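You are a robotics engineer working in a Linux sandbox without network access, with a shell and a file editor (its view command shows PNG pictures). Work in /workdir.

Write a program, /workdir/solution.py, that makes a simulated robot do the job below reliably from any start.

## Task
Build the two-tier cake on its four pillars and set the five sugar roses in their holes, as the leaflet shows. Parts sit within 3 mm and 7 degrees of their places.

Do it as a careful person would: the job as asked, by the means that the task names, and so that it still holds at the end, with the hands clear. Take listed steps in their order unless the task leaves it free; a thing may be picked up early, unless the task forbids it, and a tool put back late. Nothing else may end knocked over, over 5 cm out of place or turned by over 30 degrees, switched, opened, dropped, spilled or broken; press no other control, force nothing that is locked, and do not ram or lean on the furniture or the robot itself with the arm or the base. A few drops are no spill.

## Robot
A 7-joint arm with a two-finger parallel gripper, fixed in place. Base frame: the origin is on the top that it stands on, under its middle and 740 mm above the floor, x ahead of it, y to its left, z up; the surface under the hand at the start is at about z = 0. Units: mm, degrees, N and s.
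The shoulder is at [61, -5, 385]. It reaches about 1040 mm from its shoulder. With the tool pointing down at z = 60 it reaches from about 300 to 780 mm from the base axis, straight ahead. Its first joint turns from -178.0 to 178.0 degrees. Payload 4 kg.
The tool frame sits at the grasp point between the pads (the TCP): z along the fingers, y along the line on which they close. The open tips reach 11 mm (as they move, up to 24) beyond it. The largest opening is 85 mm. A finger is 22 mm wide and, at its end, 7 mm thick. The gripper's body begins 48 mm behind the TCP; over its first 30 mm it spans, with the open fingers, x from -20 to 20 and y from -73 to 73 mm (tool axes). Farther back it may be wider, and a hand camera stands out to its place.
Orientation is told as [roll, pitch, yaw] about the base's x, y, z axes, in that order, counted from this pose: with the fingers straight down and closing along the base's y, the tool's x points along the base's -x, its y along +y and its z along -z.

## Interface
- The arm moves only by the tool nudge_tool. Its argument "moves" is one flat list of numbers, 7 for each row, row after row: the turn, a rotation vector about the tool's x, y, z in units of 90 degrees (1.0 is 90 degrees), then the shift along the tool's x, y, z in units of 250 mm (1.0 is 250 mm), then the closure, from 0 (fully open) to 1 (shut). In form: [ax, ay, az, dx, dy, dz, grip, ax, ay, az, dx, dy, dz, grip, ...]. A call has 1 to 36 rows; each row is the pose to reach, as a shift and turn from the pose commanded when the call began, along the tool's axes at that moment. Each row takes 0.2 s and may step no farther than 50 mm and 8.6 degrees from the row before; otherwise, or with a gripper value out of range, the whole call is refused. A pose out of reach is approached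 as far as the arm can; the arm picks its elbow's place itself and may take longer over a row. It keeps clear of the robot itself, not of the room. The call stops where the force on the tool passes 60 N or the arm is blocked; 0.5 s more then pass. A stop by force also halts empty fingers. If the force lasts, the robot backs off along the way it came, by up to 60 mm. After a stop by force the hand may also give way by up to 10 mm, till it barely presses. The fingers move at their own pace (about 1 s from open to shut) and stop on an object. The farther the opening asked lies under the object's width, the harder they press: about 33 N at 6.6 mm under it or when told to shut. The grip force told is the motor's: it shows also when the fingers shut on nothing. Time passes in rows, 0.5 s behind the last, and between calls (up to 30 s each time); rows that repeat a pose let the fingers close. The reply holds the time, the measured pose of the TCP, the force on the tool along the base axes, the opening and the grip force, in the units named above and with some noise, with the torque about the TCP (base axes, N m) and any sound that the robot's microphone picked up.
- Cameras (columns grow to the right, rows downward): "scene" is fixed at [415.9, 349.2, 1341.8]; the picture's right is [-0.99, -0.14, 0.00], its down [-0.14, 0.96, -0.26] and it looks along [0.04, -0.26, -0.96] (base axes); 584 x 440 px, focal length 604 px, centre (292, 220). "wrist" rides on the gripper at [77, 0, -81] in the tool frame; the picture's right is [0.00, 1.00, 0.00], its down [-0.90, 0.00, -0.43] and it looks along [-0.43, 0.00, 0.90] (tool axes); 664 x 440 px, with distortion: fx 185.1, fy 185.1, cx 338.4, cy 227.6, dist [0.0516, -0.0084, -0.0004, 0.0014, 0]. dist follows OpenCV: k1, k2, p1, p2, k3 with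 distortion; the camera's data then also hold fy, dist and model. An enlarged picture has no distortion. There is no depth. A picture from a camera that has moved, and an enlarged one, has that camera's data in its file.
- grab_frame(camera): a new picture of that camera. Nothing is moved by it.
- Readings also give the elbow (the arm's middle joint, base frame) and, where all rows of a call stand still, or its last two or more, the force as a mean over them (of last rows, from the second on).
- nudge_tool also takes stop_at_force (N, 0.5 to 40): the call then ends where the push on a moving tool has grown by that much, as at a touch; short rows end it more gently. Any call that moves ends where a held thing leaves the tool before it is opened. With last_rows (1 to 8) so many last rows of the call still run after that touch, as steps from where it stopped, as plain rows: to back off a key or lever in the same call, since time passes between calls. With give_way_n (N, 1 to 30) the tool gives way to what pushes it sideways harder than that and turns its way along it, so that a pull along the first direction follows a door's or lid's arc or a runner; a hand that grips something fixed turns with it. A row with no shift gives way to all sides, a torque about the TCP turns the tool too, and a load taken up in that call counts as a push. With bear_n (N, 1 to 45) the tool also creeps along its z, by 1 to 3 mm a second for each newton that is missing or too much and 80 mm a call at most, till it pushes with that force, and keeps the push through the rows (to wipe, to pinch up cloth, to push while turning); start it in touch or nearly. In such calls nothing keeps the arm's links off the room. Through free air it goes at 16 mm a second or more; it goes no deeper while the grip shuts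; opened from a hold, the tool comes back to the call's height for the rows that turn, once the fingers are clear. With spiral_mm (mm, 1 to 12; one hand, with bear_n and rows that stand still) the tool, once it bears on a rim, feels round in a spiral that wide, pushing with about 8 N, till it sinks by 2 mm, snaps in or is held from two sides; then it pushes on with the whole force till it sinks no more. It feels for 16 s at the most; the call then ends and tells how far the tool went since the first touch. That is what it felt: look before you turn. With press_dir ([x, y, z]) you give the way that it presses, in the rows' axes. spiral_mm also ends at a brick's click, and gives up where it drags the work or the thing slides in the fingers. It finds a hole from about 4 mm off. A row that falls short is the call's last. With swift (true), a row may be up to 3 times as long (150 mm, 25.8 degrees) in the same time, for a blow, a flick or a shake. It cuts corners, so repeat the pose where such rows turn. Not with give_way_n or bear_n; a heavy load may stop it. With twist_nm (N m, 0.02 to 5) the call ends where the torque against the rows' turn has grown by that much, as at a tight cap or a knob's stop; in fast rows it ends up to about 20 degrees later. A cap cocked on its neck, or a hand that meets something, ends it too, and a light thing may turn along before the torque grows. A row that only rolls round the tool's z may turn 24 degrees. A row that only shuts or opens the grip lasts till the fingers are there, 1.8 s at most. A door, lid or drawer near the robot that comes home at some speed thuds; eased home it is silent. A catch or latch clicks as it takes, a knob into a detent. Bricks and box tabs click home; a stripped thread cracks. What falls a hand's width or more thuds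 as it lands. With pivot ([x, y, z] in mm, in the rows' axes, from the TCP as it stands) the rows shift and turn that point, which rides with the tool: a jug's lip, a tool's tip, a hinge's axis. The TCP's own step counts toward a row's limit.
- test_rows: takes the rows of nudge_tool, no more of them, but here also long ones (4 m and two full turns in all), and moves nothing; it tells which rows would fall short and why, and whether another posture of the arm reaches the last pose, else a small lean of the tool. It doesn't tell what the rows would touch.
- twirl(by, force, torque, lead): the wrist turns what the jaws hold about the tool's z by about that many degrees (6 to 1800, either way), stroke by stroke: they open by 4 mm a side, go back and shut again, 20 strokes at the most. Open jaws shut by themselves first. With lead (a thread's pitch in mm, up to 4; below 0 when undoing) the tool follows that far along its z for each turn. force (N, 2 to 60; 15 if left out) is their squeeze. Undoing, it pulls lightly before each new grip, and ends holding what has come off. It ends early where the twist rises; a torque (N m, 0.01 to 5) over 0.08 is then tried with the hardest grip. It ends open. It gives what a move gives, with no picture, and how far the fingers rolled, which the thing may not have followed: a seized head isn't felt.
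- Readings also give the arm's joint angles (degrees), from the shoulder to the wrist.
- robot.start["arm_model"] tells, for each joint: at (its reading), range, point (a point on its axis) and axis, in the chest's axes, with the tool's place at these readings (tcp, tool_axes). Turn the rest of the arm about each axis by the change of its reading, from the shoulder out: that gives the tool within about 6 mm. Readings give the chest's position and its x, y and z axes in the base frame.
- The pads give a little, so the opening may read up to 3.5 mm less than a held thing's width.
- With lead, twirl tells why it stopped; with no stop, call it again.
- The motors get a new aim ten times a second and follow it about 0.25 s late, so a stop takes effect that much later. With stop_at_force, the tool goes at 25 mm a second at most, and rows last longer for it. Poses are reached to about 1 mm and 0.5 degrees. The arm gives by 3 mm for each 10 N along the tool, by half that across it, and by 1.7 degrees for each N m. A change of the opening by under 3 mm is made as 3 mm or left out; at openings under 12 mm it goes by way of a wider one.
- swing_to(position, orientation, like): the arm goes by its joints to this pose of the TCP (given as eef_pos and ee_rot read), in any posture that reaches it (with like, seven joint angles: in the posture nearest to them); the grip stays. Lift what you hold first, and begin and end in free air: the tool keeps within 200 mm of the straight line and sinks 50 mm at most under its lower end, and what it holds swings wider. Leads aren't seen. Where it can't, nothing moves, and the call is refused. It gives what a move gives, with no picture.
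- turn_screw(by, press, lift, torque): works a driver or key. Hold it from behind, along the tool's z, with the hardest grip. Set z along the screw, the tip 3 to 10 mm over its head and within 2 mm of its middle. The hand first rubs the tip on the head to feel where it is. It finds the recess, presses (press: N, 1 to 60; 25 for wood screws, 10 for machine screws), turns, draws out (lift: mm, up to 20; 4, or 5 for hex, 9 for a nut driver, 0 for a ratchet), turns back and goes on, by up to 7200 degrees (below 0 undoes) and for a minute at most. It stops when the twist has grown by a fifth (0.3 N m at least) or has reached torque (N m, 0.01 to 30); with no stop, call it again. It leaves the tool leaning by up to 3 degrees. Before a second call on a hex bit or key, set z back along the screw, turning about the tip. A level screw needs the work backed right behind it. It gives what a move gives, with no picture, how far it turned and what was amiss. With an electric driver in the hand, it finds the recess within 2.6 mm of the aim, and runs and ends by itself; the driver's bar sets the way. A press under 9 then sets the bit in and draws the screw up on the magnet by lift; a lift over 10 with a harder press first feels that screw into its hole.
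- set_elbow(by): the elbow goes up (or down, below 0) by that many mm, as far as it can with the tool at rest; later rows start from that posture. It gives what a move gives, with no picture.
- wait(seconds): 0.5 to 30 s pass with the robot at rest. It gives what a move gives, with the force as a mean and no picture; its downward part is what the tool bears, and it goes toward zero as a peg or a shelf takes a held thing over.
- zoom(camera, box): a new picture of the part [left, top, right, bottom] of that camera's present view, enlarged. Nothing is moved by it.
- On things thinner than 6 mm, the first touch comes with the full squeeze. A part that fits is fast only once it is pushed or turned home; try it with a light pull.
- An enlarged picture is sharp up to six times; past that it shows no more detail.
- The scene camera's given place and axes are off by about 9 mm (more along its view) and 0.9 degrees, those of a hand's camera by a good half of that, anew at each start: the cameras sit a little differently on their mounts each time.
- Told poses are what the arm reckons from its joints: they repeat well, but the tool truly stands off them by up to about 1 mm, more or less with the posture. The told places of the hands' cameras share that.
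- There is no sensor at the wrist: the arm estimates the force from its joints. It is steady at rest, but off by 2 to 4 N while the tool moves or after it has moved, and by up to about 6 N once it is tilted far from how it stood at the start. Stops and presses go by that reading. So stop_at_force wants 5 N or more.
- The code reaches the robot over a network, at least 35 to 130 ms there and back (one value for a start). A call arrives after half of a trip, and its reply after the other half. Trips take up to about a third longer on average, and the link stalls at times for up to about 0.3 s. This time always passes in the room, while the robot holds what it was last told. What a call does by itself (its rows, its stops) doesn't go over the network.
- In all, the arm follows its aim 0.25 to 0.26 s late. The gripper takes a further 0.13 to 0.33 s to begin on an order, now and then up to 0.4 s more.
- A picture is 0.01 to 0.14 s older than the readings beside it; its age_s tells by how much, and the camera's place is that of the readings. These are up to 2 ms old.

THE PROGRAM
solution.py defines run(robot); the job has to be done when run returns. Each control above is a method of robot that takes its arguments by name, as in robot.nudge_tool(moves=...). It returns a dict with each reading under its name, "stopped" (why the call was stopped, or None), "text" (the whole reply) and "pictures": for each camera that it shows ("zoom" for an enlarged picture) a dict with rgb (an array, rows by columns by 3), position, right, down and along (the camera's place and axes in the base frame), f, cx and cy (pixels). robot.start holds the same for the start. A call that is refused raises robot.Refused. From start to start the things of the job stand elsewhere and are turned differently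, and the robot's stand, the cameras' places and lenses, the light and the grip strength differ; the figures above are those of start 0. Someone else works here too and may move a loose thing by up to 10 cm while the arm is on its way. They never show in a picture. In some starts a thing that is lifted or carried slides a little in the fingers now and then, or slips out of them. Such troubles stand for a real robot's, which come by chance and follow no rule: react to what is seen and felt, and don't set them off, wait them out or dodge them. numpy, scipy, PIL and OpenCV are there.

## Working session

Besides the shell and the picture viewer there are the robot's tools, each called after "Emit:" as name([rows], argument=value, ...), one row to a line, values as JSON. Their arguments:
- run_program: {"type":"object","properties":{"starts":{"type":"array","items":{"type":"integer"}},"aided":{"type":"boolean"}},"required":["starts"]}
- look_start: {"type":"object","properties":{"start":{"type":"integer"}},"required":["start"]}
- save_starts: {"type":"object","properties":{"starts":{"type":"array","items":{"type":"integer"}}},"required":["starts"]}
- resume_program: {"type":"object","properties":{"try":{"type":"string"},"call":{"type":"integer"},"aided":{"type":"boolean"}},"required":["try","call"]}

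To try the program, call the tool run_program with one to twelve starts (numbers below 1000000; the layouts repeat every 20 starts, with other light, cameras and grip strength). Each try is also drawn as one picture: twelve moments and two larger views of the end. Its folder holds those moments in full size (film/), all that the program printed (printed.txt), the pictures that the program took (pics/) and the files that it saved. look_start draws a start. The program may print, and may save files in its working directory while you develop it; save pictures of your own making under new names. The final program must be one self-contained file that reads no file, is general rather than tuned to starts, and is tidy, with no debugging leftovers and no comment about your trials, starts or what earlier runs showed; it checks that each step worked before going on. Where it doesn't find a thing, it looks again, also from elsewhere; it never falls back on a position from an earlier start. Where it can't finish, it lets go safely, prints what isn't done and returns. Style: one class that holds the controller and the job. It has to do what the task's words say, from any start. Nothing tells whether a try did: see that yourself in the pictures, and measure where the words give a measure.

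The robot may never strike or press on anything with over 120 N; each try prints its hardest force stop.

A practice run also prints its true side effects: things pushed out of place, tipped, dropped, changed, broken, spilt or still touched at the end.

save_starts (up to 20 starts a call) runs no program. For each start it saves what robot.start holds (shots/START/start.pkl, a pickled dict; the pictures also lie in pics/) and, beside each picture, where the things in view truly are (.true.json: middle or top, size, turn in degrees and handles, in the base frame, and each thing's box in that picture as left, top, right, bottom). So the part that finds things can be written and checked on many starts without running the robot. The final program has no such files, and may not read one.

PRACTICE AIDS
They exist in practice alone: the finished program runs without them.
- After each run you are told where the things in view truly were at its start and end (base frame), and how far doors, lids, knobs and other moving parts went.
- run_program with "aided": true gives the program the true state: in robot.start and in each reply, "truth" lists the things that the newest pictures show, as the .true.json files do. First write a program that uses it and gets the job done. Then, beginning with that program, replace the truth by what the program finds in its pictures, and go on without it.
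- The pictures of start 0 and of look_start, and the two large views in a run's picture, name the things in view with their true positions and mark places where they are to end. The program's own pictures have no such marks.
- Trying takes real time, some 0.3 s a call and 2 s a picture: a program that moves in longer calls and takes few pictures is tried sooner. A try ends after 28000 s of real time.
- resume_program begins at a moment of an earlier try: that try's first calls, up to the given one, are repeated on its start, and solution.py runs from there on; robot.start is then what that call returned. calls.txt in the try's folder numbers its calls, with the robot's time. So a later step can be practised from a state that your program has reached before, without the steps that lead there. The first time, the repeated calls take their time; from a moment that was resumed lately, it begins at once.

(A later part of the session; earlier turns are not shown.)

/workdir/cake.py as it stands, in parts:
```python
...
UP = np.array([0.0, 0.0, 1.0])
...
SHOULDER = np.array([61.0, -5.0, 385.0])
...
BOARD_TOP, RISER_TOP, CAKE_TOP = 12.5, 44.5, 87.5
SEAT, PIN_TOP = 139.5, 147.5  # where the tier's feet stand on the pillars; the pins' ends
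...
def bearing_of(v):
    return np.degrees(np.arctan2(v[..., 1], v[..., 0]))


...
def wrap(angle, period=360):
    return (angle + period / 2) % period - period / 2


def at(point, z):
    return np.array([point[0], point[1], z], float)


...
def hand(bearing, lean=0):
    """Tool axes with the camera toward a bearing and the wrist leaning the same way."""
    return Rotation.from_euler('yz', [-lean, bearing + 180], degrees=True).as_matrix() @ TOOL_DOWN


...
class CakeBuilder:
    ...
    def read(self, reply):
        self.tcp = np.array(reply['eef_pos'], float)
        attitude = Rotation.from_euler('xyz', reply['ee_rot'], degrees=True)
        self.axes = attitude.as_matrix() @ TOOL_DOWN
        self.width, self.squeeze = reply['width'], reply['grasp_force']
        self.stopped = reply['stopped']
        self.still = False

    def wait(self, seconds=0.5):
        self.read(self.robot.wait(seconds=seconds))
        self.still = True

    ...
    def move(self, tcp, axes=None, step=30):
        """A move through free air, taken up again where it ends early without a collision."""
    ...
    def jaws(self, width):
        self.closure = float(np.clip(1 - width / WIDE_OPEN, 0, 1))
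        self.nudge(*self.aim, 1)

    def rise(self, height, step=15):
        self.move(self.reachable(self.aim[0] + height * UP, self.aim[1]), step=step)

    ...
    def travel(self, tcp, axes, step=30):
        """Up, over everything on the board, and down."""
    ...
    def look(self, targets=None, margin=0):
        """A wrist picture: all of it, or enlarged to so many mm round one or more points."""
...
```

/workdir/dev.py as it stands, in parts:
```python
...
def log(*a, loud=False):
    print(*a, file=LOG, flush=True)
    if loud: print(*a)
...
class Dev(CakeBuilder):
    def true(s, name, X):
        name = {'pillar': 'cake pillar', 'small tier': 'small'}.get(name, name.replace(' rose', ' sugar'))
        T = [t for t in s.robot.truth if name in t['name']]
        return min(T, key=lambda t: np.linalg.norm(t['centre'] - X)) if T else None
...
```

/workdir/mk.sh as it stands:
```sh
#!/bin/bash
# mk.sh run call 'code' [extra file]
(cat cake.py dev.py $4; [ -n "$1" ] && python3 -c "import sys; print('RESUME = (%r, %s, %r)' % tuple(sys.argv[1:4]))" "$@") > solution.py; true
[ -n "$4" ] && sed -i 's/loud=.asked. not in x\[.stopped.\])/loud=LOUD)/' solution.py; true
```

```bash
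cd /workdir; cat > exp_rel.py <<'EOF'
def releases(d, plans, seed=0, sigma=0.9, riser=None):
    d.read(d.robot.start); d.aim = (d.tcp, d.axes); d.held = None; d.tallest = 210; rnd = np.random.default_rng(seed)
    outward = bearing_of(d.cake - SHOULDER); riser = at(riser, RISER_TOP); out2 = bearing_of(riser - SHOULDER)
    d.closure = 0.0; d.travel(at(d.cake, SEAT + 95), hand(outward, 22))
    def truth():
        d.look(d.tcp - 60 * UP, 150); t, c = d.true('small tier', d.cake), d.true('large', d.cake)
        if c: d.cake = at(c['centre'], CAKE_TOP); d.yaw += wrap(c['yaw'] - d.yaw, 90)
        return np.array(t['centre']) - 29.5 * UP, t['yaw'], t['tilt']
    def show(f, y, t): return '%s %d t%d' % (((f - at(d.cake, SEAT)) @ hand(b) * [1, 1, -1]).round().astype(int), wrap(y - d.yaw, 90), t)
    foot, yaw, tilt = truth(); res = {}; lost = 0
    for plan in plans:
        angle, W, depth, seq = plan
        if foot[2] < 130 or tilt > 15: print('fell'); break
        # back to the riser
        b = outward + wrap(yaw + 45 + angle - outward, 90); axes = hand(b, 28); grip = foot + 41.5 * UP
        d.move(grip + 45 * UP, axes, 15); d.move(grip, axes, 8); d.jaws(67); d.wait(1); d.move(grip + 24 * UP, axes, 5)
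        foot, yaw, tilt = truth(); off = foot - d.tcp
        if foot[2] < 150: print('lost', foot); d.jaws(85.2); d.rise(40); foot, yaw, tilt = truth(); continue
        d.move(at(riser - off, d.tcp[2]), axes, 20); d.move(riser - off, axes, 12); d.jaws(85.2); d.wait(1)
        for _ in range(4):
            foot, yaw, tilt = truth(); d.rise(45, 15)
            b = out2 + wrap(yaw + 45 + angle - out2, 90); axes = hand(b, 24); grip = at(foot, RISER_TOP + 41.5) + np.r_[rnd.normal(0, 1, 2), 0]
            d.move(grip + 45 * UP, axes, 15); d.move(grip, axes, 8); d.jaws(W); d.wait(2); d.move(grip + 12 * UP, axes, 2); d.wait()
            foot, yaw, tilt = truth()
            if foot[2] > RISER_TOP + 7: break
            lost += 1; d.jaws(85.2)
        b2 = b + wrap(d.yaw - yaw, 90); ax2 = hand(b2, 24)
        d.move(at(d.tcp, 208), axes, 14); d.move(at(d.cake, 208), ax2, 14)
        foot, yaw, tilt = truth(); off = foot - d.tcp; b = b2
        goal = at(d.cake, PIN_TOP) + np.r_[rnd.normal(0, sigma, 2), rnd.normal(0, 0.8)] - off
        d.move(goal + 8 * UP, ax2, 4); d.move(goal - depth * UP, ax2, 3); o = ['%.1f' % (d.tcp[2] - goal[2]), show(*truth())]
        for w in seq:
            d.jaws(w); o.append('%.1f/%.0f' % (d.width, d.squeeze))
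        d.rise(50, 6); foot, yaw, tilt = truth(); ok = np.linalg.norm(foot - at(d.cake, SEAT)) < 3 and abs(wrap(yaw - d.yaw, 90)) < 5
        res.setdefault(plan, []).append(o[1].split(']')[0].split()[-1] if ok else 'X'); log(plan, *o, '=>', show(foot, yaw, tilt), loud=not ok)
    for k, v in res.items(): print(k, ' '.join(v))
    print('lost lifts', lost)
EOF
./mk.sh 057_start127 229 'releases(d, [(45,68.5,2,(77,85.2)),(45,68.5,2,(85.2,))]*12, 1, riser=(282,-47))' exp_rel.py
```

```text
(no output)
```

Emit:
resume_program(try="057_start127", call=304, aided=true)

```text
start 127: the program ran to its end; ended at 491 s after 69 calls; force stops 0; side effects: none; picture: runs/070_start127/film.png
truly, at the start (base frame, mm): large iced cake middle [488.0, -69.0, 50.0], turned -178.0 degrees; cake pillar middle [645.0, 12.0, 73.0], turned -178.0 degrees; cake pillar middle [648.0, -36.0, 73.0], turned -178.0 degrees; cake pillar middle [650.0, -89.0, 73.0], turned -178.0 degrees; cake pillar middle [651.0, -138.0, 73.0], turned -178.0 degrees; pink sugar rose middle [732.0, 81.0, 39.0], turned -178.0 degrees; pink sugar rose middle [739.0, -84.0, 39.0], turned -178.0 degrees; yellow sugar rose middle [735.0, 26.0, 39.0], turned -178.0 degrees; yellow sugar rose middle [741.0, -139.0, 39.0], turned -178.0 degrees; small iced cake middle [282.0, -47.0, 74.0], turned -178.0 degrees; red sugar rose middle [737.0, -29.0, 42.0], turned -178.0 degrees; tiered cake leaflet middle [514.0, -332.0, 133.0], turned -179.0 degrees
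truly, at the end (base frame, mm): large iced cake middle [487.0, -68.0, 50.0], turned -177.0 degrees; cake pillar middle [460.0, -44.0, 92.0], turned 48.0 degrees; cake pillar middle [462.0, -94.0, 92.0], turned 108.0 degrees; cake pillar middle [511.0, -41.0, 92.0], turned 139.0 degrees; cake pillar middle [513.0, -92.0, 92.0], turned 46.0 degrees; pink sugar rose middle [425.0, -71.0, 88.0], turned 80.0 degrees; pink sugar rose middle [548.0, -66.0, 88.0], turned 94.0 degrees; yellow sugar rose middle [484.0, -7.0, 88.0], turned -177.0 degrees; yellow sugar rose middle [490.0, -129.0, 88.0], turned 171.0 degrees; small iced cake middle [682.0, -225.0, 37.0], turned 51.0 degrees; red sugar rose middle [737.0, -29.0, 42.0], turned -178.0 degrees; wooden pastry board middle [487.0, -39.0, 6.0], turned -178.0 degrees; pillar holder middle [650.0, -62.0, 29.0], turned -179.0 degrees; beech riser middle [282.0, -47.0, 28.0], turned -178.0 degrees; tiered cake leaflet middle [508.0, -360.0, 133.0], turned 174.0 degrees; rose holder middle [737.0, -29.0, 25.0], turned -178.0 degrees
(45, 68.5, 2, (77, 85.2)) -0.6 [0 1 8] -1 t0 77.9/2 85.1/0 => [11 -1  3] -9 t7
(45, 68.5, 2, (85.2,)) -0.5 [1 0 8] 0 t0 85.1/0 => [ 187  167 -132] -42 t169
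fell
(45, 68.5, 2, (77, 85.2)) X
(45, 68.5, 2, (85.2,)) X
lost lifts 0
t 490.7 calls 298 pics 13
```

```bash
cd /workdir && ls && wc -l cake.py && cat cake.py
```

```text
base.py
cake.py
cake_v1.py
cake_v2.py
cal1.py
collect.py
d1.py
d10.py
d11.py
d12.py
d13.py
d2.py
d3.py
d4.py
d5.py
d6.py
d7.py
d8.py
d9.py
dev.py
ds.py
e1.py
e2.py
e3.py
e4.py
e5.py
e6.py
e7.py
e8.py
e9.py
exp.py
exp_grip.py
exp_lower.py
exp_rel.py
geo.py
kin.py
mi.py
mk.sh
mont.py
mp.py
off.py
pics
runs
shots
solution.py
start0
t1.py
tmp
v.py
983 cake.py
"""Builds the two-tier cake: pillars, pink roses, yellow roses, small tier, red rose.

Everything is found in pictures. The wrist camera is calibrated on the large cake's
holes, and each part is looked at before it is gripped, in the fingers, and in its place.
Units are mm, degrees and N, in the robot's base frame unless told otherwise.
"""
from functools import partial
from itertools import permutations, product
from types import SimpleNamespace

import cv2
import numpy as np
from scipy.optimize import least_squares
from scipy.spatial.transform import Rotation

UP = np.array([0.0, 0.0, 1.0])
TOOL_DOWN = np.diag([-1.0, 1.0, -1.0])
SHOULDER = np.array([61.0, -5.0, 385.0])
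WRIST_BEHIND = 310          # from the TCP back to the wrist
WRIST_RANGE = (255, 728)    # usable distance from the shoulder to the wrist
WIDE_OPEN = 85.2
FINGER_REACH = 25           # from the TCP to the ends of the fingers, when they hold a part

BOARD_TOP, RISER_TOP, CAKE_TOP = 12.5, 44.5, 87.5
SEAT, PIN_TOP = 139.5, 147.5  # where the tier's feet stand on the pillars; the pins' ends
BOARD_SIZE = np.array([600, 330])
THROAT = 1.2                # a hole's dark throat lies this far under the icing
PETAL_STEP = 0.25
HOLES = [(45 * k, 36 if k % 2 else 62) for k in range(8)]   # bearing, radius

# Turned shapes, as (height, radius) from the lowest point up.
CAKE_SHAPE = [(0, 98), (10, 98), (10.01, 78.6), (17.5, 78.6), (30.8, 78.6), (71, 78.6), (75, 76)]
TIER_SHAPE = [(9.8, 62.2), (13.5, 62.2), (13.51, 42), (19.8, 42.3), (33.6, 42.3), (57.5, 42),
              (60, 39), (60.01, 3)]
PILLAR_SHAPE = [(0, 2.3), (3.5, 3.9), (50, 3.9), (50.01, 10), (53, 10), (53.01, 8), (99, 8),
                (99.01, 10), (102, 10), (102.01, 3.8), (106.5, 3.8), (110, 2)]

# Along a part from its tip: length, depth (what goes into the hole), hold (the TCP) and
# head (a rose's widest ring). rest is the tip's height in the holder, width is what the
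# jaws read on the part, and lean is the hand's, which lets the camera see a rose's stem.
PILLAR = SimpleNamespace(name='pillar', length=110, depth=50, hold=80, rest=18.5,
                         width=17.2, lean=0)
PINK, YELLOW = (SimpleNamespace(name=name, length=38, depth=18, hold=43.5, head=32, rest=20.5,
                                width=26.4, lean=10) for name in ('pink rose', 'yellow rose'))
RED = SimpleNamespace(name='red rose', length=45, depth=18, hold=46.5, head=37, rest=20.5,
                      width=35.6, lean=10)
TIER = SimpleNamespace(name='small tier', length=60, depth=8, hold=41.5, width=68, lean=22)


def unit(v):
    return v / np.linalg.norm(v, axis=-1, keepdims=True)


def way(bearing):
    """The level direction(s) of a bearing."""
    a = np.radians(bearing)
    return np.stack([np.cos(a), np.sin(a), 0 * a], -1)


def bearing_of(v):
    return np.degrees(np.arctan2(v[..., 1], v[..., 0]))


def tilt_of(axis):
    return np.degrees(np.arccos(min(1, axis[2])))


def wrap(angle, period=360):
    return (angle + period / 2) % period - period / 2


def at(point, z):
    return np.array([point[0], point[1], z], float)


def apart(a, b):
    """The distance of two points as seen from above."""
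    return np.hypot(a[0] - b[0], a[1] - b[1])


def turn(rotvec):
    return Rotation.from_rotvec(rotvec, degrees=True).as_matrix()


def rotvec_of(matrix):
    return Rotation.from_matrix(matrix).as_rotvec(degrees=True)


def hand(bearing, lean=0):
    """Tool axes with the camera toward a bearing and the wrist leaning the same way."""
    return Rotation.from_euler('yz', [-lean, bearing + 180], degrees=True).as_matrix() @ TOOL_DOWN


def grid(centre, half, step, axes=np.eye(3)[:2]):
    ticks = np.arange(-half, half + step, step)
    return centre + ticks[None, :, None] * axes[0] + ticks[:, None, None] * axes[1]


def hole_places(centre, yaw):
    return np.array([centre + radius * way(yaw + bearing) for bearing, radius in HOLES])


def project(view, points):
    c = (points - view.eye) @ view.axes.T
    n = c[..., :2] / np.maximum(c[..., 2:], 1)
    r2 = np.minimum((n * n).sum(-1, keepdims=True), 4.5)
    return n * (1 + view.dist[0] * r2 + view.dist[1] * r2 * r2) * view.f + view.centre


def sample(view, image, points):
    """The image's values where a 2-D array of points shows; NaN outside the picture."""
    pixels = (project(view, points) - 0.5).astype(np.float32)
    return cv2.remap(image, pixels, None, cv2.INTER_LINEAR, borderValue=(np.nan,) * 3)


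def blurred(view, point, mm):
    """The picture's log colours, blurred by so many mm at that point's distance."""
    sigma = mm * view.f / max(50, (point - view.eye) @ view.axes[2])
    return cv2.GaussianBlur(view.logs, (0, 0), max(0.4, sigma))


def colours(view, points, mm):
    """Log red, green and blue on a grid of points."""
    middle = points[len(points) // 2, len(points) // 2]
    return np.moveaxis(np.nan_to_num(sample(view, blurred(view, middle, mm), points)), -1, 0)


def hide(view, shape, foot):
    """Blanks an upright turned shape out of a picture."""
    rims = np.concatenate([foot + h * UP + r * way(np.arange(0, 360, 10)) for h, r in shape])
    if ((rims - view.eye) @ view.axes[2]).min() > 10:
        hull = cv2.convexHull(project(view, rims).astype(np.int32))
        cv2.fillConvexPoly(view.logs, hull, (np.nan,) * 3)


def tidy(mask, size):
    kernel = np.ones((size, size), np.uint8)
    closed = cv2.morphologyEx(mask.astype(np.uint8), cv2.MORPH_CLOSE, kernel)
    return cv2.morphologyEx(closed, cv2.MORPH_OPEN, kernel)


def blobs(mask, points):
    """The patches of a mask over a grid of points, with their measures in mm."""
    step = np.linalg.norm(points[0, 1] - points[0, 0])
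    count, labels, stats, _ = cv2.connectedComponentsWithStats(mask.astype(np.uint8))
    for k in range(1, count):
        x, y, w, h, area = stats[k]
        if area > 8:
            rows, columns = np.nonzero(labels[y:y + h, x:x + w] == k)
            cells = (rows + y, columns + x)
            short, long = 4 * step * np.sqrt(np.abs(np.linalg.eigvalsh(np.cov(cells))))
            yield SimpleNamespace(cells=cells, centre=points[cells].mean(0), short=short,
                                  long=long, size=2 * step * np.sqrt(area / np.pi))


def outline(shape, foot, axis, eye):
    """The edges of a turned shape that an eye sees: points, and normals across the edge."""
    heights, radii = np.array(shape, float).T
    aside = eye - foot - ((eye - foot) @ axis) * axis + 1e-6
    u = unit(aside)
    v = np.cross(axis, u)
    points, normals = [], []
    for h, r in shape:
        phi = np.linspace(0, 2 * np.pi, int(np.clip(4 * r, 8, 72)), endpoint=False)[:, None]
        radial = np.cos(phi) * u + np.sin(phi) * v
        points.append(foot + h * axis + r * radial)
        normals.append(np.cross(points[-1] - eye, np.cross(axis, radial)))
    h = np.arange(heights[0] + 1, heights[-1], 3)
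    r = np.interp(h, heights, radii)
    h, r = (a[r < np.linalg.norm(aside), None] for a in (h, r))
    for side in (-1, 1):
        phi = side * np.arccos(r / np.linalg.norm(aside))
        normals.append(np.cos(phi) * u + np.sin(phi) * v)
        points.append(foot + h * axis + r * normals[-1])
    points, normals = np.concatenate(points), unit(np.concatenate(normals))
    sight = (points - foot)[:, None] + unit(eye - points)[:, None] * np.arange(1, 130, 0.7)[:, None]
    along = sight @ axis
    across = np.linalg.norm(sight - along[..., None] * axis, axis=-1)
    seen = ~(across < np.interp(along, heights, radii, left=0, right=0) - 0.15).any(1)
    return points[seen], normals[seen]


def edge_strength(view, image, points, offsets):
    """How sharply the image changes across each point, from 0 to 1."""
    change = sample(view, image, points + offsets) - sample(view, image, points - offsets)
    change = np.linalg.norm(np.nan_to_num(change), axis=-1)
    return change / (change + 0.3)


def fit(view, shape, foot, axis, shifts, turns=(), hub=0, scales=(2, 1, 0.5), weight=None,
        squash=np.eye(3)):
    """Moves a turned shape until its edges lie on the picture's (cross-entropy search).

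    shifts and turns are its freedoms, as vectors as long as the doubt about each; it turns
    about the point that lies hub up its axis. Gives foot, axis and a score from 0 to 1.
    """
    random = np.random.default_rng(0)
    shifts, turns = np.reshape(shifts, (-1, 3)), np.reshape(turns, (-1, 3))
    count = len(shifts) + len(turns)
    mean, spread = np.zeros(count), np.eye(count)

    def posed(x):
        return foot + hub * axis + x[..., :len(shifts)] @ shifts, turn(x[..., len(shifts):] @ turns)

    for stage, scale in enumerate(scales):
        middle, spin = posed(mean)
        points, normals = outline(shape, middle - hub * spin @ axis, spin @ axis, view.eye)
        image = blurred(view, middle, 0.6 * scale)
        # Edges that are out of sight count neither for a pose nor against it.
        shown = np.isfinite(sample(view, image, points + np.reshape([-2, 2], (2, 1, 1)) * normals))
        weights = shown.all((0, 2)) * (weight(points) if weight else 1.0) + 1e-9
        points, normals = (points - middle) @ spin @ squash, normals @ spin
        for tries in (250 if stage else 80 * count * count, 250, 250, 250):
            x = random.multivariate_normal(mean, spread, tries)
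            middle, spin = posed(x)
            spin = spin.transpose(0, 2, 1)
            strength = edge_strength(view, image, middle[:, None] + points @ spin,
                                     scale * normals @ spin)
            score = strength @ weights / weights.sum()
            best = np.argsort(0.001 * (x * x).sum(1) - score)[:25]
            mean, spread = x[best].mean(0), 1.5 * np.cov(x[best].T) + 1e-4 * np.eye(count)
        spread = 2 * spread + 0.003 * np.eye(count)
    middle, spin = posed(mean)
    return SimpleNamespace(tip=middle - hub * spin @ axis, axis=spin @ axis,
                           score=score[best].mean())


def find_board(view, around):
    """The rectangle round the largest brown patch: middle, bearing and size."""
    points = grid(at(around, BOARD_TOP), 600, 4)
    red, green, blue = colours(view, points, 1)
    patch = max(blobs(tidy((red - green > 0.27) & (red - blue > 0.5), 3), points),
                key=lambda blob: blob.size, default=None)
    if patch is None or patch.size < 200:
        return None
    middle, size, bearing = cv2.minAreaRect(points[patch.cells][:, :2].astype(np.float32))
    return SimpleNamespace(middle=at(middle, BOARD_TOP), size=np.sort(size)[::-1],
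                           bearing=bearing + 90 * (size[1] > size[0]))


def find_holes(view, around, half):
    """Round dark spots in white icing, placed at the height of around."""
    points = grid(around, half, 0.4)
    light = colours(view, points, 0.3)[1]
    icing = cv2.morphologyEx(light, cv2.MORPH_CLOSE, np.ones((31, 31), np.uint8))
    holes = []
    for blob in blobs(icing - light > 0.65, points):
        if 3 < blob.size < 11.5 and blob.long < min(1.5 * blob.short, 1.3 * blob.size):
            ring = blob.centre + (blob.size / 2 + 3) * way(np.arange(0, 360, 15))
            red, green, blue = np.median(np.nan_to_num(sample(view, view.logs, ring[None])[0]), 0)
            if red - blue < 0.42 and green > 3.9:
                holes.append(blob.centre)
    return holes


def find_heads(view, around, half):
    """The heads of roses as (kind, place), placed at the height of around."""
    points = grid(around, half, 0.7)
    red, green, blue = colours(view, points, 0.8)
    tint = red + blue - 2 * green
    heads = []
    for mask in (tint > 0.65, (tint < -0.6) & (red - green > 0.12)):
        for blob in blobs(tidy(mask, 5), points):
            if 17 < blob.short < 1.18 * blob.size and blob.long < min(50, 1.7 * blob.short):
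                r, g, b = (np.median(channel[blob.cells]) for channel in (red, green, blue))
                if g - b > r - g:
                    kind = YELLOW
                else:
                    redness = (np.median((red - blue)[blob.cells] / tint[blob.cells].clip(0.3))
                               - 0.82) / 0.1
                    kind = RED if redness + (blob.long - 34) / 5 > 0 else PINK
                heads.append((kind, blob.centre))
    return heads


def find_stem(view, head):
    """A point on the line of sight to the end of a rose's green stem."""
    sight = unit(head - view.eye)
    across = unit(np.cross(sight, view.axes[1]))
    points = grid(head, 42, 0.25, [across, np.cross(sight, across)])
    red, green, blue = colours(view, points, 0.3)
    stem = max(blobs((green > red) & (2 * green - red - blue > 0.3), points),
               key=lambda blob: blob.size, default=None)
    if stem is None or stem.size < 1.5:
        return None
    spots = points[stem.cells]
    reach = (spots - head) @ unit(stem.centre - head)
    return spots[reach > reach.max() - 0.6].mean(0)


def petals(view, head, axis, jaw, half):
    """The fine pattern of a rose's petals, in the plane of its head."""
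    points = grid(head, half, PETAL_STEP, [np.cross(jaw, axis), jaw])
    red = np.nan_to_num(sample(view, view.logs, points)[..., 0])
    return cv2.GaussianBlur(red, (0, 0), 1) - cv2.GaussianBlur(red, (0, 0), 5)


def follow_head(view, pattern, head, axis, jaw):
    """Where a pattern of petals has slid to between the pads: score, head and axis."""
    for step, count in ((2, 6), (0.5, 3)):
        found = []
        for rise, tilt in product(step * np.arange(-count, count + 1), repeat=2):
            middle, leaning = head + rise * axis, turn(2 * tilt * jaw) @ axis
            scores = cv2.matchTemplate(petals(view, middle, leaning, jaw, 12 + 6 * step), pattern,
                                       cv2.TM_CCOEFF_NORMED)
            _, score, _, cell = cv2.minMaxLoc(scores)
            ahead, aside = (np.array(cell) - (len(scores) - 1) / 2) * PETAL_STEP
            found.append((score, middle + ahead * np.cross(jaw, leaning) + aside * jaw, leaning))
        score, head, axis = max(found, key=lambda pose: pose[0])
    return score, head, axis


def scan_pillars(view, around, half, axis=UP):
    """Where a white column along axis stands out from the wood, as (score, tip)."""
    logs = blurred(view, around, 1.2)
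    white = 2 * logs[..., 2] - logs[..., 0]
    tips = grid(around, half, 2.5)
    side = unit(np.cross(axis, tips + 80 * axis - view.eye) + 1e-6)
    score = 0
    for h in (54, 66, 78, 90, 100):
        on, left, right = (sample(view, white, tips + h * axis + k * side) for k in (0, -15, 15))
        contrast = np.nan_to_num(on - np.maximum(left, right)).clip(-1, 0.8)
< truncated lines 374-704 >
...ip - self.tcp) @ self.axes,
                                    axis=axis @ self.axes)

    def held_now(self):
        """The held part's tip and axis in the base frame."""
        return self.tcp + self.axes @ self.held.tip, self.axes @ self.held.axis

    def upright(self, bearing):
        """Tool axes toward a bearing that hold the part upright."""
        axes = hand(bearing)
        return Rotation.align_vectors([UP], [axes @ self.held.axis])[0].as_matrix() @ axes

    def pose_for(self, tip, bearing):
        axes = self.upright(bearing)
        return tip - axes @ self.held.tip, axes

    def look_at_held(self, *also):
        kind, (tip, axis) = self.held.kind, self.held_now()
        if kind is TIER:
            return self.look(tip + 30 * axis, 80)
        return self.look([tip, tip + kind.length * axis, *also], 16)

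    def measure_held(self, view, doubt):
        """Finds how the part sits between the pads. Gives how far its tip was off."""
        kind, (tip, axis) = self.held.kind, self.held_now()
        jaw = self.axes[:, 1]
        ahead = np.cross(jaw, axis)
        shifts, turns = [doubt * ahead, doubt * axis, 0.7 * jaw], [doubt * jaw, 0.3 * ahead]
        if kind is PILLAR:
            def weight(points):
                local = (points - self.tcp) @ self.axes
                beside_pads = (abs(local[:, 1]) > 7) & (local[:, 2] > -15)
                return ~beside_pads * (1 + 3 * np.exp(-np.linalg.norm(points - tip, axis=1) / 12))
            found = fit(view, PILLAR_SHAPE, tip, axis, shifts, turns, kind.hold, (0.8, 0.5, 0.3),
                        weight)
        elif kind is TIER:
            squash = np.eye(3) - (1 - self.width / 84.5) * np.outer(jaw, jaw)
            found = fit(view, TIER_SHAPE, tip, axis, shifts, turns, kind.hold, (1.5, 0.8, 0.5),
                        squash=squash)
        else:
            head = tip + kind.head * axis
            score, head, leaning = follow_head(view, self.pattern, head, axis, jaw)
            found = SimpleNamespace(tip=head - kind.head * leaning, axis=leaning, score=score)
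            stem = find_stem(view, head)
            if stem is not None:
                ray = stem - view.eye
                found.tip = view.eye + ray * ((found.tip - view.eye) @ leaning) / (ray @ leaning)
        if found.score < 0.4:
            return np.inf
        self.note_held(kind, found.tip, found.axis)
        return np.linalg.norm(np.cross(found.tip - tip, axis))

    def pillar_slid(self, view):
        """Whether the held pillar has shifted, going by its top, which shows against the hand."""
        tip, axis = self.held_now()
        found = fit(view, PILLAR_SHAPE, tip, axis, [2.5 * axis, 0.3 * self.axes[:, 1]],
                    scales=(0.8, 0.5, 0.3), weight=lambda points: (points - self.tcp) @ axis > 15)
        return abs((found.tip - tip) @ axis) > 1.7

    def release(self):
        """Opens gently and draws the hand away."""
        if self.held.kind is TIER:
            self.jaws(77)
            self.jaws(WIDE_OPEN)
            self.rise(50, 4)
        else:
            self.jaws(self.held.kind.width + 14)
            self.rise(70)
        self.held = None

    def put_back(self):
        """Sets what is held down where it came from."""
        if self.held and self.holding():
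            tip, bearing = self.origin
            if apart(self.held_now()[0], tip) > 10:
                self.travel(*self.pose_for(tip + 45 * UP, bearing), 12)
            self.lower(*self.pose_for(tip + UP, bearing), 4)
        if self.held:
            self.release()

    # Pillars and roses

    def fetch(self, kind):
        """Takes a part out of its holder. Tells whether it is in the fingers."""
        tip = self.next_part(kind)
        axes = hand(self.board.bearing + 90, kind.lean)
        self.closure = 1 - (kind.width + 20) / WIDE_OPEN
        for _ in range(3):
            self.travel(tip + (kind.length + 34) * UP, axes)
            view = self.look(tip + 0.6 * kind.length * UP, 60)
            expected = tip
            tip = min(self.standing(kind, view, tip, 45), key=lambda other: apart(other, expected),
                      default=None)
            if tip is None:
                break
            if apart(tip, expected) < 6:
                grip = tip + kind.hold * UP
                self.move(at(grip, self.aim[0][2]), axes)
                if self.lower(grip, axes, 8) < 4:
                    self.jaws(0)
                    self.note_held(kind, tip, UP)
                    self.origin = (tip, self.board.bearing + 90)
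                    if kind is not PILLAR:
                        self.pattern = petals(self.look_at_held(), tip + kind.head * UP, UP,
                                              self.axes[:, 1], 10)
                    self.rise(40, 10)
                    if self.holding():
                        return True
                    self.release()
                break
        self.spare = {}
        return False

    def insert(self, watch, bearing):
        """Sets the held part in a hole. watch(axes) looks the target over and gives its mouth."""
        kind = self.held.kind
        for _ in range(6):
            mouth = watch(self.upright(bearing))
            if not self.holding():
                break
            if self.measure_held(self.look_at_held(), 2.5) > 2.5:
                self.measure_held(self.look_at_held(), 2.5)
            self.travel(*self.pose_for(mouth + 28 * UP, bearing))
            view = self.look_at_held(mouth)
            hole = min(find_holes(view, mouth - THROAT * UP, 15), key=lambda h: apart(h, mouth),
                       default=None)
            if hole is None or not self.holding():
                continue
            mouth = hole + THROAT * UP
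            if kind is not PILLAR:
                self.measure_held(view, 1.5)
            elif self.pillar_slid(view):
                continue
            touch, axes = self.pose_for(mouth, bearing)
            self.move(touch + 12 * UP, axes, 10)
            home = touch - (kind.depth - 1) * UP
            if self.lower(at(home, max(home[2], mouth[2] + FINGER_REACH)), axes, 4, touch[2]) < 3:
                self.release()
                return self.seated(kind, mouth)
            self.rise(touch[2] + 25 - self.tcp[2], 8)
        if self.holding():
            raise RuntimeError(f'the {kind.name} would not go into its hole')
        self.release()
        return False

    def seated(self, kind, mouth):
        """Whether a part is seen standing in a hole, from close by or else from higher up."""
        tip = mouth - kind.depth * UP
        for _ in range(2):
            view = self.look(tip + 0.75 * kind.length * UP, 60)
            if kind is PILLAR:
                if all(apart(hole, mouth) > 5 for hole in find_holes(view, mouth, 10)):
                    return True
            elif any(apart(place, mouth) < 6
                     for _, place in find_heads(view, tip + kind.head * UP, 45)):
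                return True
            self.rise(50)
        return False

    def fill(self, kind, watch, bearing):
        for _ in range(5):
            if self.fetch(kind) and self.insert(watch, bearing):
                return
        raise RuntimeError(f'the {kind.name} could not be set in its hole')

    def fill_cake_hole(self, kind, index):
        def watch(axes):
            self.watch_cake(axes)
            return hole_places(self.cake, self.yaw)[index]

        # The jaws close along the circle of holes, with the camera off the leaflet's side.
        self.fill(kind, watch, self.yaw + 90 - (90 - HOLES[index][0]) % 180)

    # The small tier

    def spot_tier(self, view, around, half, heights):
        """The small tier, by the hole in its top, standing at one of these heights."""
        found = [fit_tier(view, at(hole, z)) for z in heights
                 for hole in find_holes(view, at(around, z + TIER.length - THROAT), half)
                 if self.on_board(hole) and (z > CAKE_TOP) == (apart(hole, self.cake) < 100)]
        best = max(found, key=lambda tier: tier.score, default=None)
        return best if best and best.score > 0.38 else None

    def sight_tier(self, foot):
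        """The tier's pose and its feet's bearing, seen from the open side of the board."""
        self.closure = 1.0
        for side in (60, 45):
            bearing = self.board.bearing + side + apart(foot, SHOULDER) / 13
            beside = foot + 135 * way(bearing)
            self.travel(beside + 155 * UP, hand(bearing, 30))
            self.move(beside + 60 * UP, hand(bearing, 62))
            view = self.look(foot + 20 * UP, 45)
            self.move(beside + 155 * UP, hand(bearing, 30))
            tier = fit_tier(view, foot)
            tier.feet = find_feet(view, tier, self.yaw + 45 if foot[2] > CAKE_TOP else None)
            if tier.score > 0.36 and tier.feet is not None:
                return tier
        return None

    def find_tier(self):
        """The tier's place, wherever it stands, and the bearing of one of its feet."""
        for view in self.overviews():
            tier = self.spot_tier(view, self.board.middle, 330, (RISER_TOP, BOARD_TOP, SEAT))
            side = self.sight_tier(tier.tip) if tier else None
            if side:
                return tier.tip, side.feet
        raise RuntimeError('the small tier was not found standing')

    def squeeze_tier(self):
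        """Closes on the soft cake, which yields slowly, until the jaws have come to rest."""
        self.jaws(TIER.width)
        widths = [self.width]
        while len(widths) < 12 and (len(widths) < 4 or np.ptp(widths[-4:]) > 0.5):
            self.wait(1)
            widths.append(self.width)

    def grip_tier(self, foot, feet):
        """Lifts the tier by its sides, the jaws in line with two feet. Tells whether it came."""
        outward = bearing_of(foot - SHOULDER)
        bearing = outward + wrap(feet - outward, 90)
        for lean in range(TIER.lean, 36, 3):   # enough to keep the wrist off the shoulder
            axes = hand(bearing, lean)
            wrist = foot + TIER.hold * UP - WRIST_BEHIND * axes[:, 2]
            if np.linalg.norm(wrist - SHOULDER) > WRIST_RANGE[0]:
                break
        self.closure = 0.0
        self.travel(foot + 92 * UP, axes)
        tier = self.spot_tier(self.look(foot + 35 * UP, 75), foot, 15, [foot[2]])
        if tier is None or apart(tier.tip, foot) > 8:
            return False
        foot = at(tier.tip, tier.tip[2] if foot[2] > CAKE_TOP else foot[2])
        grip = foot + TIER.hold * tier.axis
        self.move(grip + 38 * UP, axes, 10)
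        if self.lower(grip, axes, 4) > 3:
            self.rise(50, 4)
            return False
        self.squeeze_tier()
        self.note_held(TIER, foot, tier.axis)
        self.origin = (foot, bearing)
        self.rise(12, 2)
        if (self.measure_held(self.look_at_held(), 3) < 6 and self.holding()
                and self.held_now()[0][2] > foot[2] + 7):
            self.tallest = PIN_TOP
            return True
        self.put_back()
        return False

    def cake_under(self, foot):
        """Measures the large cake past the tier's edge. Tells whether it is still there."""
        view = self.look(at(self.cake + 45 * way(bearing_of(self.axes[:, 0])), 60), 90)
        hide(view, [(8, 66), (62, 48)], foot)
        found = fit(view, CAKE_SHAPE, at(self.cake, BOARD_TOP), UP, 2 * np.eye(3)[:2])
        if found.score < 0.35 or apart(found.tip, self.cake) > 8:
            return False
        self.cake = at(found.tip, CAKE_TOP)
        return True

    def seat_tier(self):
        """Carries the tier over and sets its feet on the pillars' pins. Tells whether it could."""
        bearing = self.origin[1] + wrap(self.yaw + 45 - self.origin[1], 90)
        self.travel(*self.pose_for(at(self.cake, PIN_TOP + 18), bearing), 12)
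        for _ in range(3):
            if not self.holding() or self.measure_held(self.look_at_held(), 3) < 1.5:
                break
        if not (self.holding() and self.cake_under(self.held_now()[0])):
            self.put_back()
            if self.origin[0][2] < CAKE_TOP:
                self.watch_cake(hand(self.board.bearing + 45))
            return False
        self.move(*self.pose_for(at(self.cake, PIN_TOP + 8), bearing), 4)
        # Borne down on the pins' cones, it can't slip aside while the jaws open.
        self.move(*self.pose_for(at(self.cake, PIN_TOP - 6), bearing), 3)
        self.release()
        self.tallest = PIN_TOP + TIER.length
        return True

    def tier_seated(self):
        """Whether the tier is in the middle, level, and has its feet down on the pillars."""
        seat = at(self.cake, SEAT)
        tier = self.spot_tier(self.look(seat + 35 * UP, 85), seat, 30, [SEAT])
        if tier is None or apart(tier.tip, seat) > 6:
            return False
        self.tier = at(tier.tip, SEAT)
        tier.feet = self.yaw + 45
        tier = self.sight_tier(tier.tip) or tier
        return (abs(tier.tip[2] - SEAT) < 3 and tilt_of(tier.axis) < 3
                and abs(wrap(tier.feet - self.yaw - 45, 90)) < 7)

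    def set_tier(self):
        for _ in range(8):
            if self.grip_tier(*self.find_tier()) and self.seat_tier() and self.tier_seated():
                return
        raise RuntimeError('the small tier could not be seated')

    def crown(self):
        def watch(axes):
            for height, half in ((170, 80), (230, 170)):
                view = self.look_down_on(self.tier + TIER.length * UP, height, axes, half)
                holes = find_holes(view, self.tier + (TIER.length - THROAT) * UP, half)
                if holes:
                    self.tier = at(min(holes, key=lambda hole: apart(hole, self.tier)), SEAT)
                    return self.tier + TIER.length * UP
            raise RuntimeError('the hole in the small tier was not found')

        self.fill(RED, watch, self.board.bearing + 45)
        self.tallest = 230

    # The job

    def run(self):
        steps = [('finding the cake', self.survey), ('calibrating the camera', self.calibrate)]
        for kind, holes in ((PILLAR, (3, 5, 1, 7)), (PINK, (4, 0)), (YELLOW, (2, 6))):
            steps += [(f'{kind.name} {n}', partial(self.fill_cake_hole, kind, hole))
                      for n, hole in enumerate(holes, 1)]
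        steps += [(TIER.name, self.set_tier), (RED.name, self.crown)]
        try:
            while steps:
                steps[0][1]()
                steps.pop(0)
            print('The cake is built.')
        except (RuntimeError, self.robot.Refused) as trouble:
            print(f'Stopped: {trouble}. Not done: {", ".join(name for name, _ in steps)}.')
            try:
                self.put_back()
            except (RuntimeError, self.robot.Refused) as trouble:
                print(f'The part could not be put back: {trouble}.')
        self.rise(max(0, 380 - self.tcp[2]))


def run(robot):
    CakeBuilder(robot).run()
```

```bash
cd /workdir && cat mk.sh && cat exp_rel.py && cat exp_grip.py && cat dev.py
```

```text
#!/bin/bash
# mk.sh run call 'code' [extra file]
(cat cake.py dev.py $4; [ -n "$1" ] && python3 -c "import sys; print('RESUME = (%r, %s, %r)' % tuple(sys.argv[1:4]))" "$@") > solution.py; true
[ -n "$4" ] && sed -i 's/loud=.asked. not in x\[.stopped.\])/loud=LOUD)/' solution.py; true
def releases(d, plans, seed=0, sigma=0.9, riser=None):
    d.read(d.robot.start); d.aim = (d.tcp, d.axes); d.held = None; d.tallest = 210; rnd = np.random.default_rng(seed)
    outward = bearing_of(d.cake - SHOULDER); riser = at(riser, RISER_TOP); out2 = bearing_of(riser - SHOULDER)
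    d.closure = 0.0; d.travel(at(d.cake, SEAT + 95), hand(outward, 22))
    def truth():
        d.look(d.tcp - 60 * UP, 150); t, c = d.true('small tier', d.cake), d.true('large', d.cake)
        if c: d.cake = at(c['centre'], CAKE_TOP); d.yaw += wrap(c['yaw'] - d.yaw, 90)
        return np.array(t['centre']) - 29.5 * UP, t['yaw'], t['tilt']
    def show(f, y, t): return '%s %d t%d' % (((f - at(d.cake, SEAT)) @ hand(b) * [1, 1, -1]).round().astype(int), wrap(y - d.yaw, 90), t)
    foot, yaw, tilt = truth(); res = {}; lost = 0
    for plan in plans:
        angle, W, depth, seq = plan
        if foot[2] < 130 or tilt > 15: print('fell'); break
        # back to the riser
        b = outward + wrap(yaw + 45 + angle - outward, 90); axes = hand(b, 28); grip = foot + 41.5 * UP
        d.move(grip + 45 * UP, axes, 15); d.move(grip, axes, 8); d.jaws(67); d.wait(1); d.move(grip + 24 * UP, axes, 5)
        foot, yaw, tilt = truth(); off = foot - d.tcp
        if foot[2] < 150: print('lost', foot); d.jaws(85.2); d.rise(40); foot, yaw, tilt = truth(); continue
        d.move(at(riser - off, d.tcp[2]), axes, 20); d.move(riser - off, axes, 12); d.jaws(85.2); d.wait(1)
        for _ in range(4):
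            foot, yaw, tilt = truth(); d.rise(45, 15)
            b = out2 + wrap(yaw + 45 + angle - out2, 90); axes = hand(b, 24); grip = at(foot, RISER_TOP + 41.5) + np.r_[rnd.normal(0, 1, 2), 0]
            d.move(grip + 45 * UP, axes, 15); d.move(grip, axes, 8); d.jaws(W); d.wait(2); d.move(grip + 12 * UP, axes, 2); d.wait()
            foot, yaw, tilt = truth()
            if foot[2] > RISER_TOP + 7: break
            lost += 1; d.jaws(85.2)
        b2 = b + wrap(d.yaw - yaw, 90); ax2 = hand(b2, 24)
        d.move(at(d.tcp, 208), axes, 14); d.move(at(d.cake, 208), ax2, 14)
        foot, yaw, tilt = truth(); off = foot - d.tcp; b = b2
        goal = at(d.cake, PIN_TOP) + np.r_[rnd.normal(0, sigma, 2), rnd.normal(0, 0.8)] - off
        d.move(goal + 8 * UP, ax2, 4); d.move(goal - depth * UP, ax2, 3); o = ['%.1f' % (d.tcp[2] - goal[2]), show(*truth())]
        for w in seq:
            d.jaws(w); o.append('%.1f/%.0f' % (d.width, d.squeeze))
        d.rise(50, 6); foot, yaw, tilt = truth(); ok = np.linalg.norm(foot - at(d.cake, SEAT)) < 3 and abs(wrap(yaw - d.yaw, 90)) < 5
        res.setdefault(plan, []).append(o[1].split(']')[0].split()[-1] if ok else 'X'); log(plan, *o, '=>', show(foot, yaw, tilt), loud=not ok)
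    for k, v in res.items(): print(k, ' '.join(v))
    print('lost lifts', lost)
def cycles(d, plans):
    foot, feet = d.find_tier()
    outward = bearing_of(foot - SHOULDER); bearing = outward + wrap(feet - outward, 90)
    for lean in range(22, 36, 3):
        axes = hand(bearing, lean)
        if np.linalg.norm(foot + TIER.hold * UP - WRIST_BEHIND * axes[:, 2] - SHOULDER) > WRIST_RANGE[0]: break
    d.closure = 0.0; d.travel(foot + 92 * UP, axes)
    def trace(n, dt=0.5):
        o = []
        for _ in range(n): d.wait(dt); o.append('%.1f/%.0f' % (d.width, d.squeeze))
        return ' '.join(o)
    for W, hold, step in plans:
        d.look(foot + 35 * UP, 75); t = d.true('small tier', foot); foot = at(t['centre'], RISER_TOP)
        grip = foot + hold * UP
        d.move(grip + 38 * UP, axes, 10); d.move(grip, axes, 6)
        for w in W: d.jaws(w)
        a = '%.1f/%.0f ' % (d.width, d.squeeze) + trace(4)
        d.nudge(grip + 12 * UP, axes, step); b = '%.1f/%.0f ' % (d.width, d.squeeze) + ('STOP ' if d.stopped else '') + trace(4)
        d.move(grip + 30 * UP, axes, 6); c = trace(2)
        d.look(foot + 65 * UP, 75); t = d.true('small tier', foot); up = t['centre'][2] - 74
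        print(W, hold, step, '|', a, '|', b, '|', c, '| up', up, t['tilt'])
        d.move(grip + (31 - max(up, 15)) * UP, axes, 4); d.jaws(77); d.jaws(WIDE_OPEN); d.move(foot + 92 * UP, axes, 8)


# ---- development wrapper
import traceback, pickle
LOUD = False
STATES = open('states.pkl', 'wb')
np.set_printoptions(precision=1, suppress=True, linewidth=200)
LOG = open('log.txt', 'w')
def log(*a, loud=False):
    print(*a, file=LOG, flush=True)
    if loud: print(*a)
class Spy:
    def __init__(s, r):
        s.r = r; s.start = r.start; s.Refused = r.Refused; s.truth = r.start.get('truth') or []; s.t = 0; s.n = 0; s.pics = 0; s.last = {}
    def __getattr__(s, name):
        def call(**kw):
            x = getattr(s.r, name)(**kw); s.n += 1; s.t = x.get('t', s.t)
            if x.get('pictures'):
                s.truth = x.get('truth') or []; s.pics += 1
                for t in s.truth:
                    if any(k in t['name'] for k in ('large', 'holder', 'riser', 'board')):
                        o = s.last.get(t['name'])
                        if o and (apart(o['centre'], t['centre']) > 3 or abs(wrap(o['yaw'] - t['yaw'], 90)) > 3): log('MOVED', s.n, t['name'], o['centre'], o['yaw'], t['centre'], t['yaw'], loud=True)
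                        s.last[t['name']] = t
            if 'eef_pos' in x and name != 'wait': log('   ', s.n, name, s.t, x['eef_pos'], x['width'], x['grasp_force'], x['contact_force'], (x['stopped'] or '')[:60])
            if x.get('stopped'): log('STOP', s.n, s.t, x['eef_pos'], x['width'], x['grasp_force'], x['contact_force'], x['stopped'][:28], loud='asked' not in x['stopped'])
            if any(k in x.get('text', '') for k in ('thud', 'heard', 'sound')): log('SOUND', s.n, x['text'][-120:].replace('\n', ' '), loud=True)
            return x
        return call
class Dev(CakeBuilder):
    def true(s, name, X):
        name = {'pillar': 'cake pillar', 'small tier': 'small'}.get(name, name.replace(' rose', ' sugar'))
        T = [t for t in s.robot.truth if name in t['name']]
        return min(T, key=lambda t: np.linalg.norm(t['centre'] - X)) if T else None
    def err(s, kind, tip, axis=UP):
        c = tip + axis * kind.length / 2; t = s.true(kind.name, c)
        return (c - t['centre'], t['tilt'], t['yaw']) if t else (np.zeros(3), -1, 0)
    def calibrate(s):
        super().calibrate(); log('mount', [round(float(v), 3) for v in s.mount], s.cake, s.yaw)
    def measure_held(s, view, doubt):
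        st = dict(pic=s.robot.pics, tcp=s.tcp, axes=s.axes, tip=s.held.tip, axis=s.held.axis, kind=s.held.kind.name, mount=s.mount, width=s.width, truth=s.robot.truth, doubt=doubt); pickle.dump(st, STATES); STATES.flush()
        d = super().measure_held(view, doubt); tip, ax = s.held_now(); e, tilt, yaw = s.err(s.held.kind, tip, ax)
        log('held', s.robot.n, 'pic', s.robot.pics, s.held.kind.name, 'd %.1f' % d, s.held.tip, np.degrees(ax[:2]), 'err', e, tilt, s.width, loud=LOUD and (d > 2.5 or np.abs(e).max() > 2.6 or tilt > 3))
        t = s.true(s.held.kind.name, tip + ax * s.held.kind.length / 2)
        if t:
            rel = (np.array(t['centre']) - s.tcp) @ s.axes - s.nominal
            if np.abs(rel - s.rel).max() > 2.8 or tilt > 2.5: log('SLID', s.robot.n, s.held.kind.name, rel, 'tilt', tilt, 'est err', e, loud=True); s.rel = rel
        return d
    def pillar_slid(s, view):
        r = super().pillar_slid(view); log('pillar_slid', s.robot.n, r, loud=r); return r
    def note_held(s, kind, tip, axis):
        if not s.held: s.nominal = (tip + axis * kind.length / 2 - s.tcp) @ s.axes; s.rel = np.zeros(3)
        super().note_held(kind, tip, axis)
    def seated(s, kind, mouth):
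        ok = super().seated(kind, mouth); e, tilt, _ = s.err(kind, mouth - kind.depth * UP)
        log('seated', s.robot.n, kind.name, ok, e, tilt, loud=not ok or np.abs(e).max() > 2.5 or tilt > 3); return ok
    def fetch(s, kind):
        ok = super().fetch(kind); log('fetch', s.robot.n, kind.name, ok, s.width, loud=not ok); return ok
    def next_part(s, kind):
        n = s.robot.pics; p = super().next_part(kind); log('next', s.robot.n, kind.name, p, {k: len(v) for k, v in s.spare.items()}, loud=s.robot.pics > n + 2); return p
    def lower(s, *a):
        left = super().lower(*a); log('lower', s.robot.n, 'left %.1f' % left, s.tcp, loud=left > 2); return left
    def find_tier(s):
        foot, feet = super().find_tier(); e, tilt, yaw = s.err(TIER, foot); log('tier', s.robot.n, foot, e, tilt, loud=s.tries > 0); s.tries += 1; return foot, feet
    tries = 0
    def sight_tier(s, foot):
        t = super().sight_tier(foot); e, tilt, yaw = s.err(TIER, foot); e = None if t is None else round(float(wrap(t.feet - yaw - 45, 90)), 1); log('feet', s.robot.n, 'pic', s.robot.pics, 'err', e, *((t.tip, '%.1f' % tilt_of(t.axis)) if t else ()), loud=e is None or abs(e) > 2.5); return t
    def grip_tier(s, *a):
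        ok = super().grip_tier(*a); log('grip_tier', s.robot.n, ok, s.width, s.squeeze, loud=not ok); return ok
    def cake_under(s, foot):
        ok = super().cake_under(foot); t = s.true('large', foot)
        if t: log('under', s.robot.n, 'pic', s.robot.pics, ok, (s.cake - t['centre'])[:2], '%.1f' % wrap(s.yaw - t['yaw'], 90), loud=not ok)
        if s.held: s.cake = s.cake + s.offset; s.offset = 0
        return ok
    offset = 0
    def tier_seated(s):
        ok = super().tier_seated(); a, b = s.true('large', s.cake), s.true('small tier', s.cake)
        if a and b: log('tier_seated', s.robot.n, ok, np.subtract(b['centre'], a['centre']), b['tilt'], wrap(b['yaw'] - a['yaw'], 90), loud=True)
        return ok
    def spot_tier(s, *a):
        p = super().spot_tier(*a); log('spot_tier', s.robot.n, 'pic', s.robot.pics, *((p.tip, '%.1f %.2f' % (tilt_of(p.axis), p.score), s.err(TIER, p.tip, p.axis)) if p else [None])); return p
    def save(s):
        if not RESUME: pickle.dump({k: v for k, v in vars(s).items() if k != 'robot'}, open('state_%d.pkl' % s.robot.n, 'wb'))
    def fill_cake_hole(s, *a): s.save(); return super().fill_cake_hole(*a)
    def set_tier(s): s.save(); return super().set_tier()
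    def crown(s): s.save(); return super().crown()
RESUME = None
def run(robot):
    if RESUME:
        d = object.__new__(Dev); vars(d).update(pickle.load(open('/workdir/runs/%s/state_%d.pkl' % RESUME[:2], 'rb'))); d.robot = Spy(robot); d.robot.n = RESUME[1]
        log('mount', [round(float(v), 3) for v in d.mount], d.cake, d.yaw)
    else: d = Dev(Spy(robot))
    try:
        if RESUME: exec(RESUME[2])
        else: d.run()
    except Exception: traceback.print_exc()
    print('t', d.robot.t, 'calls', d.robot.n, 'pics', d.robot.pics)
```

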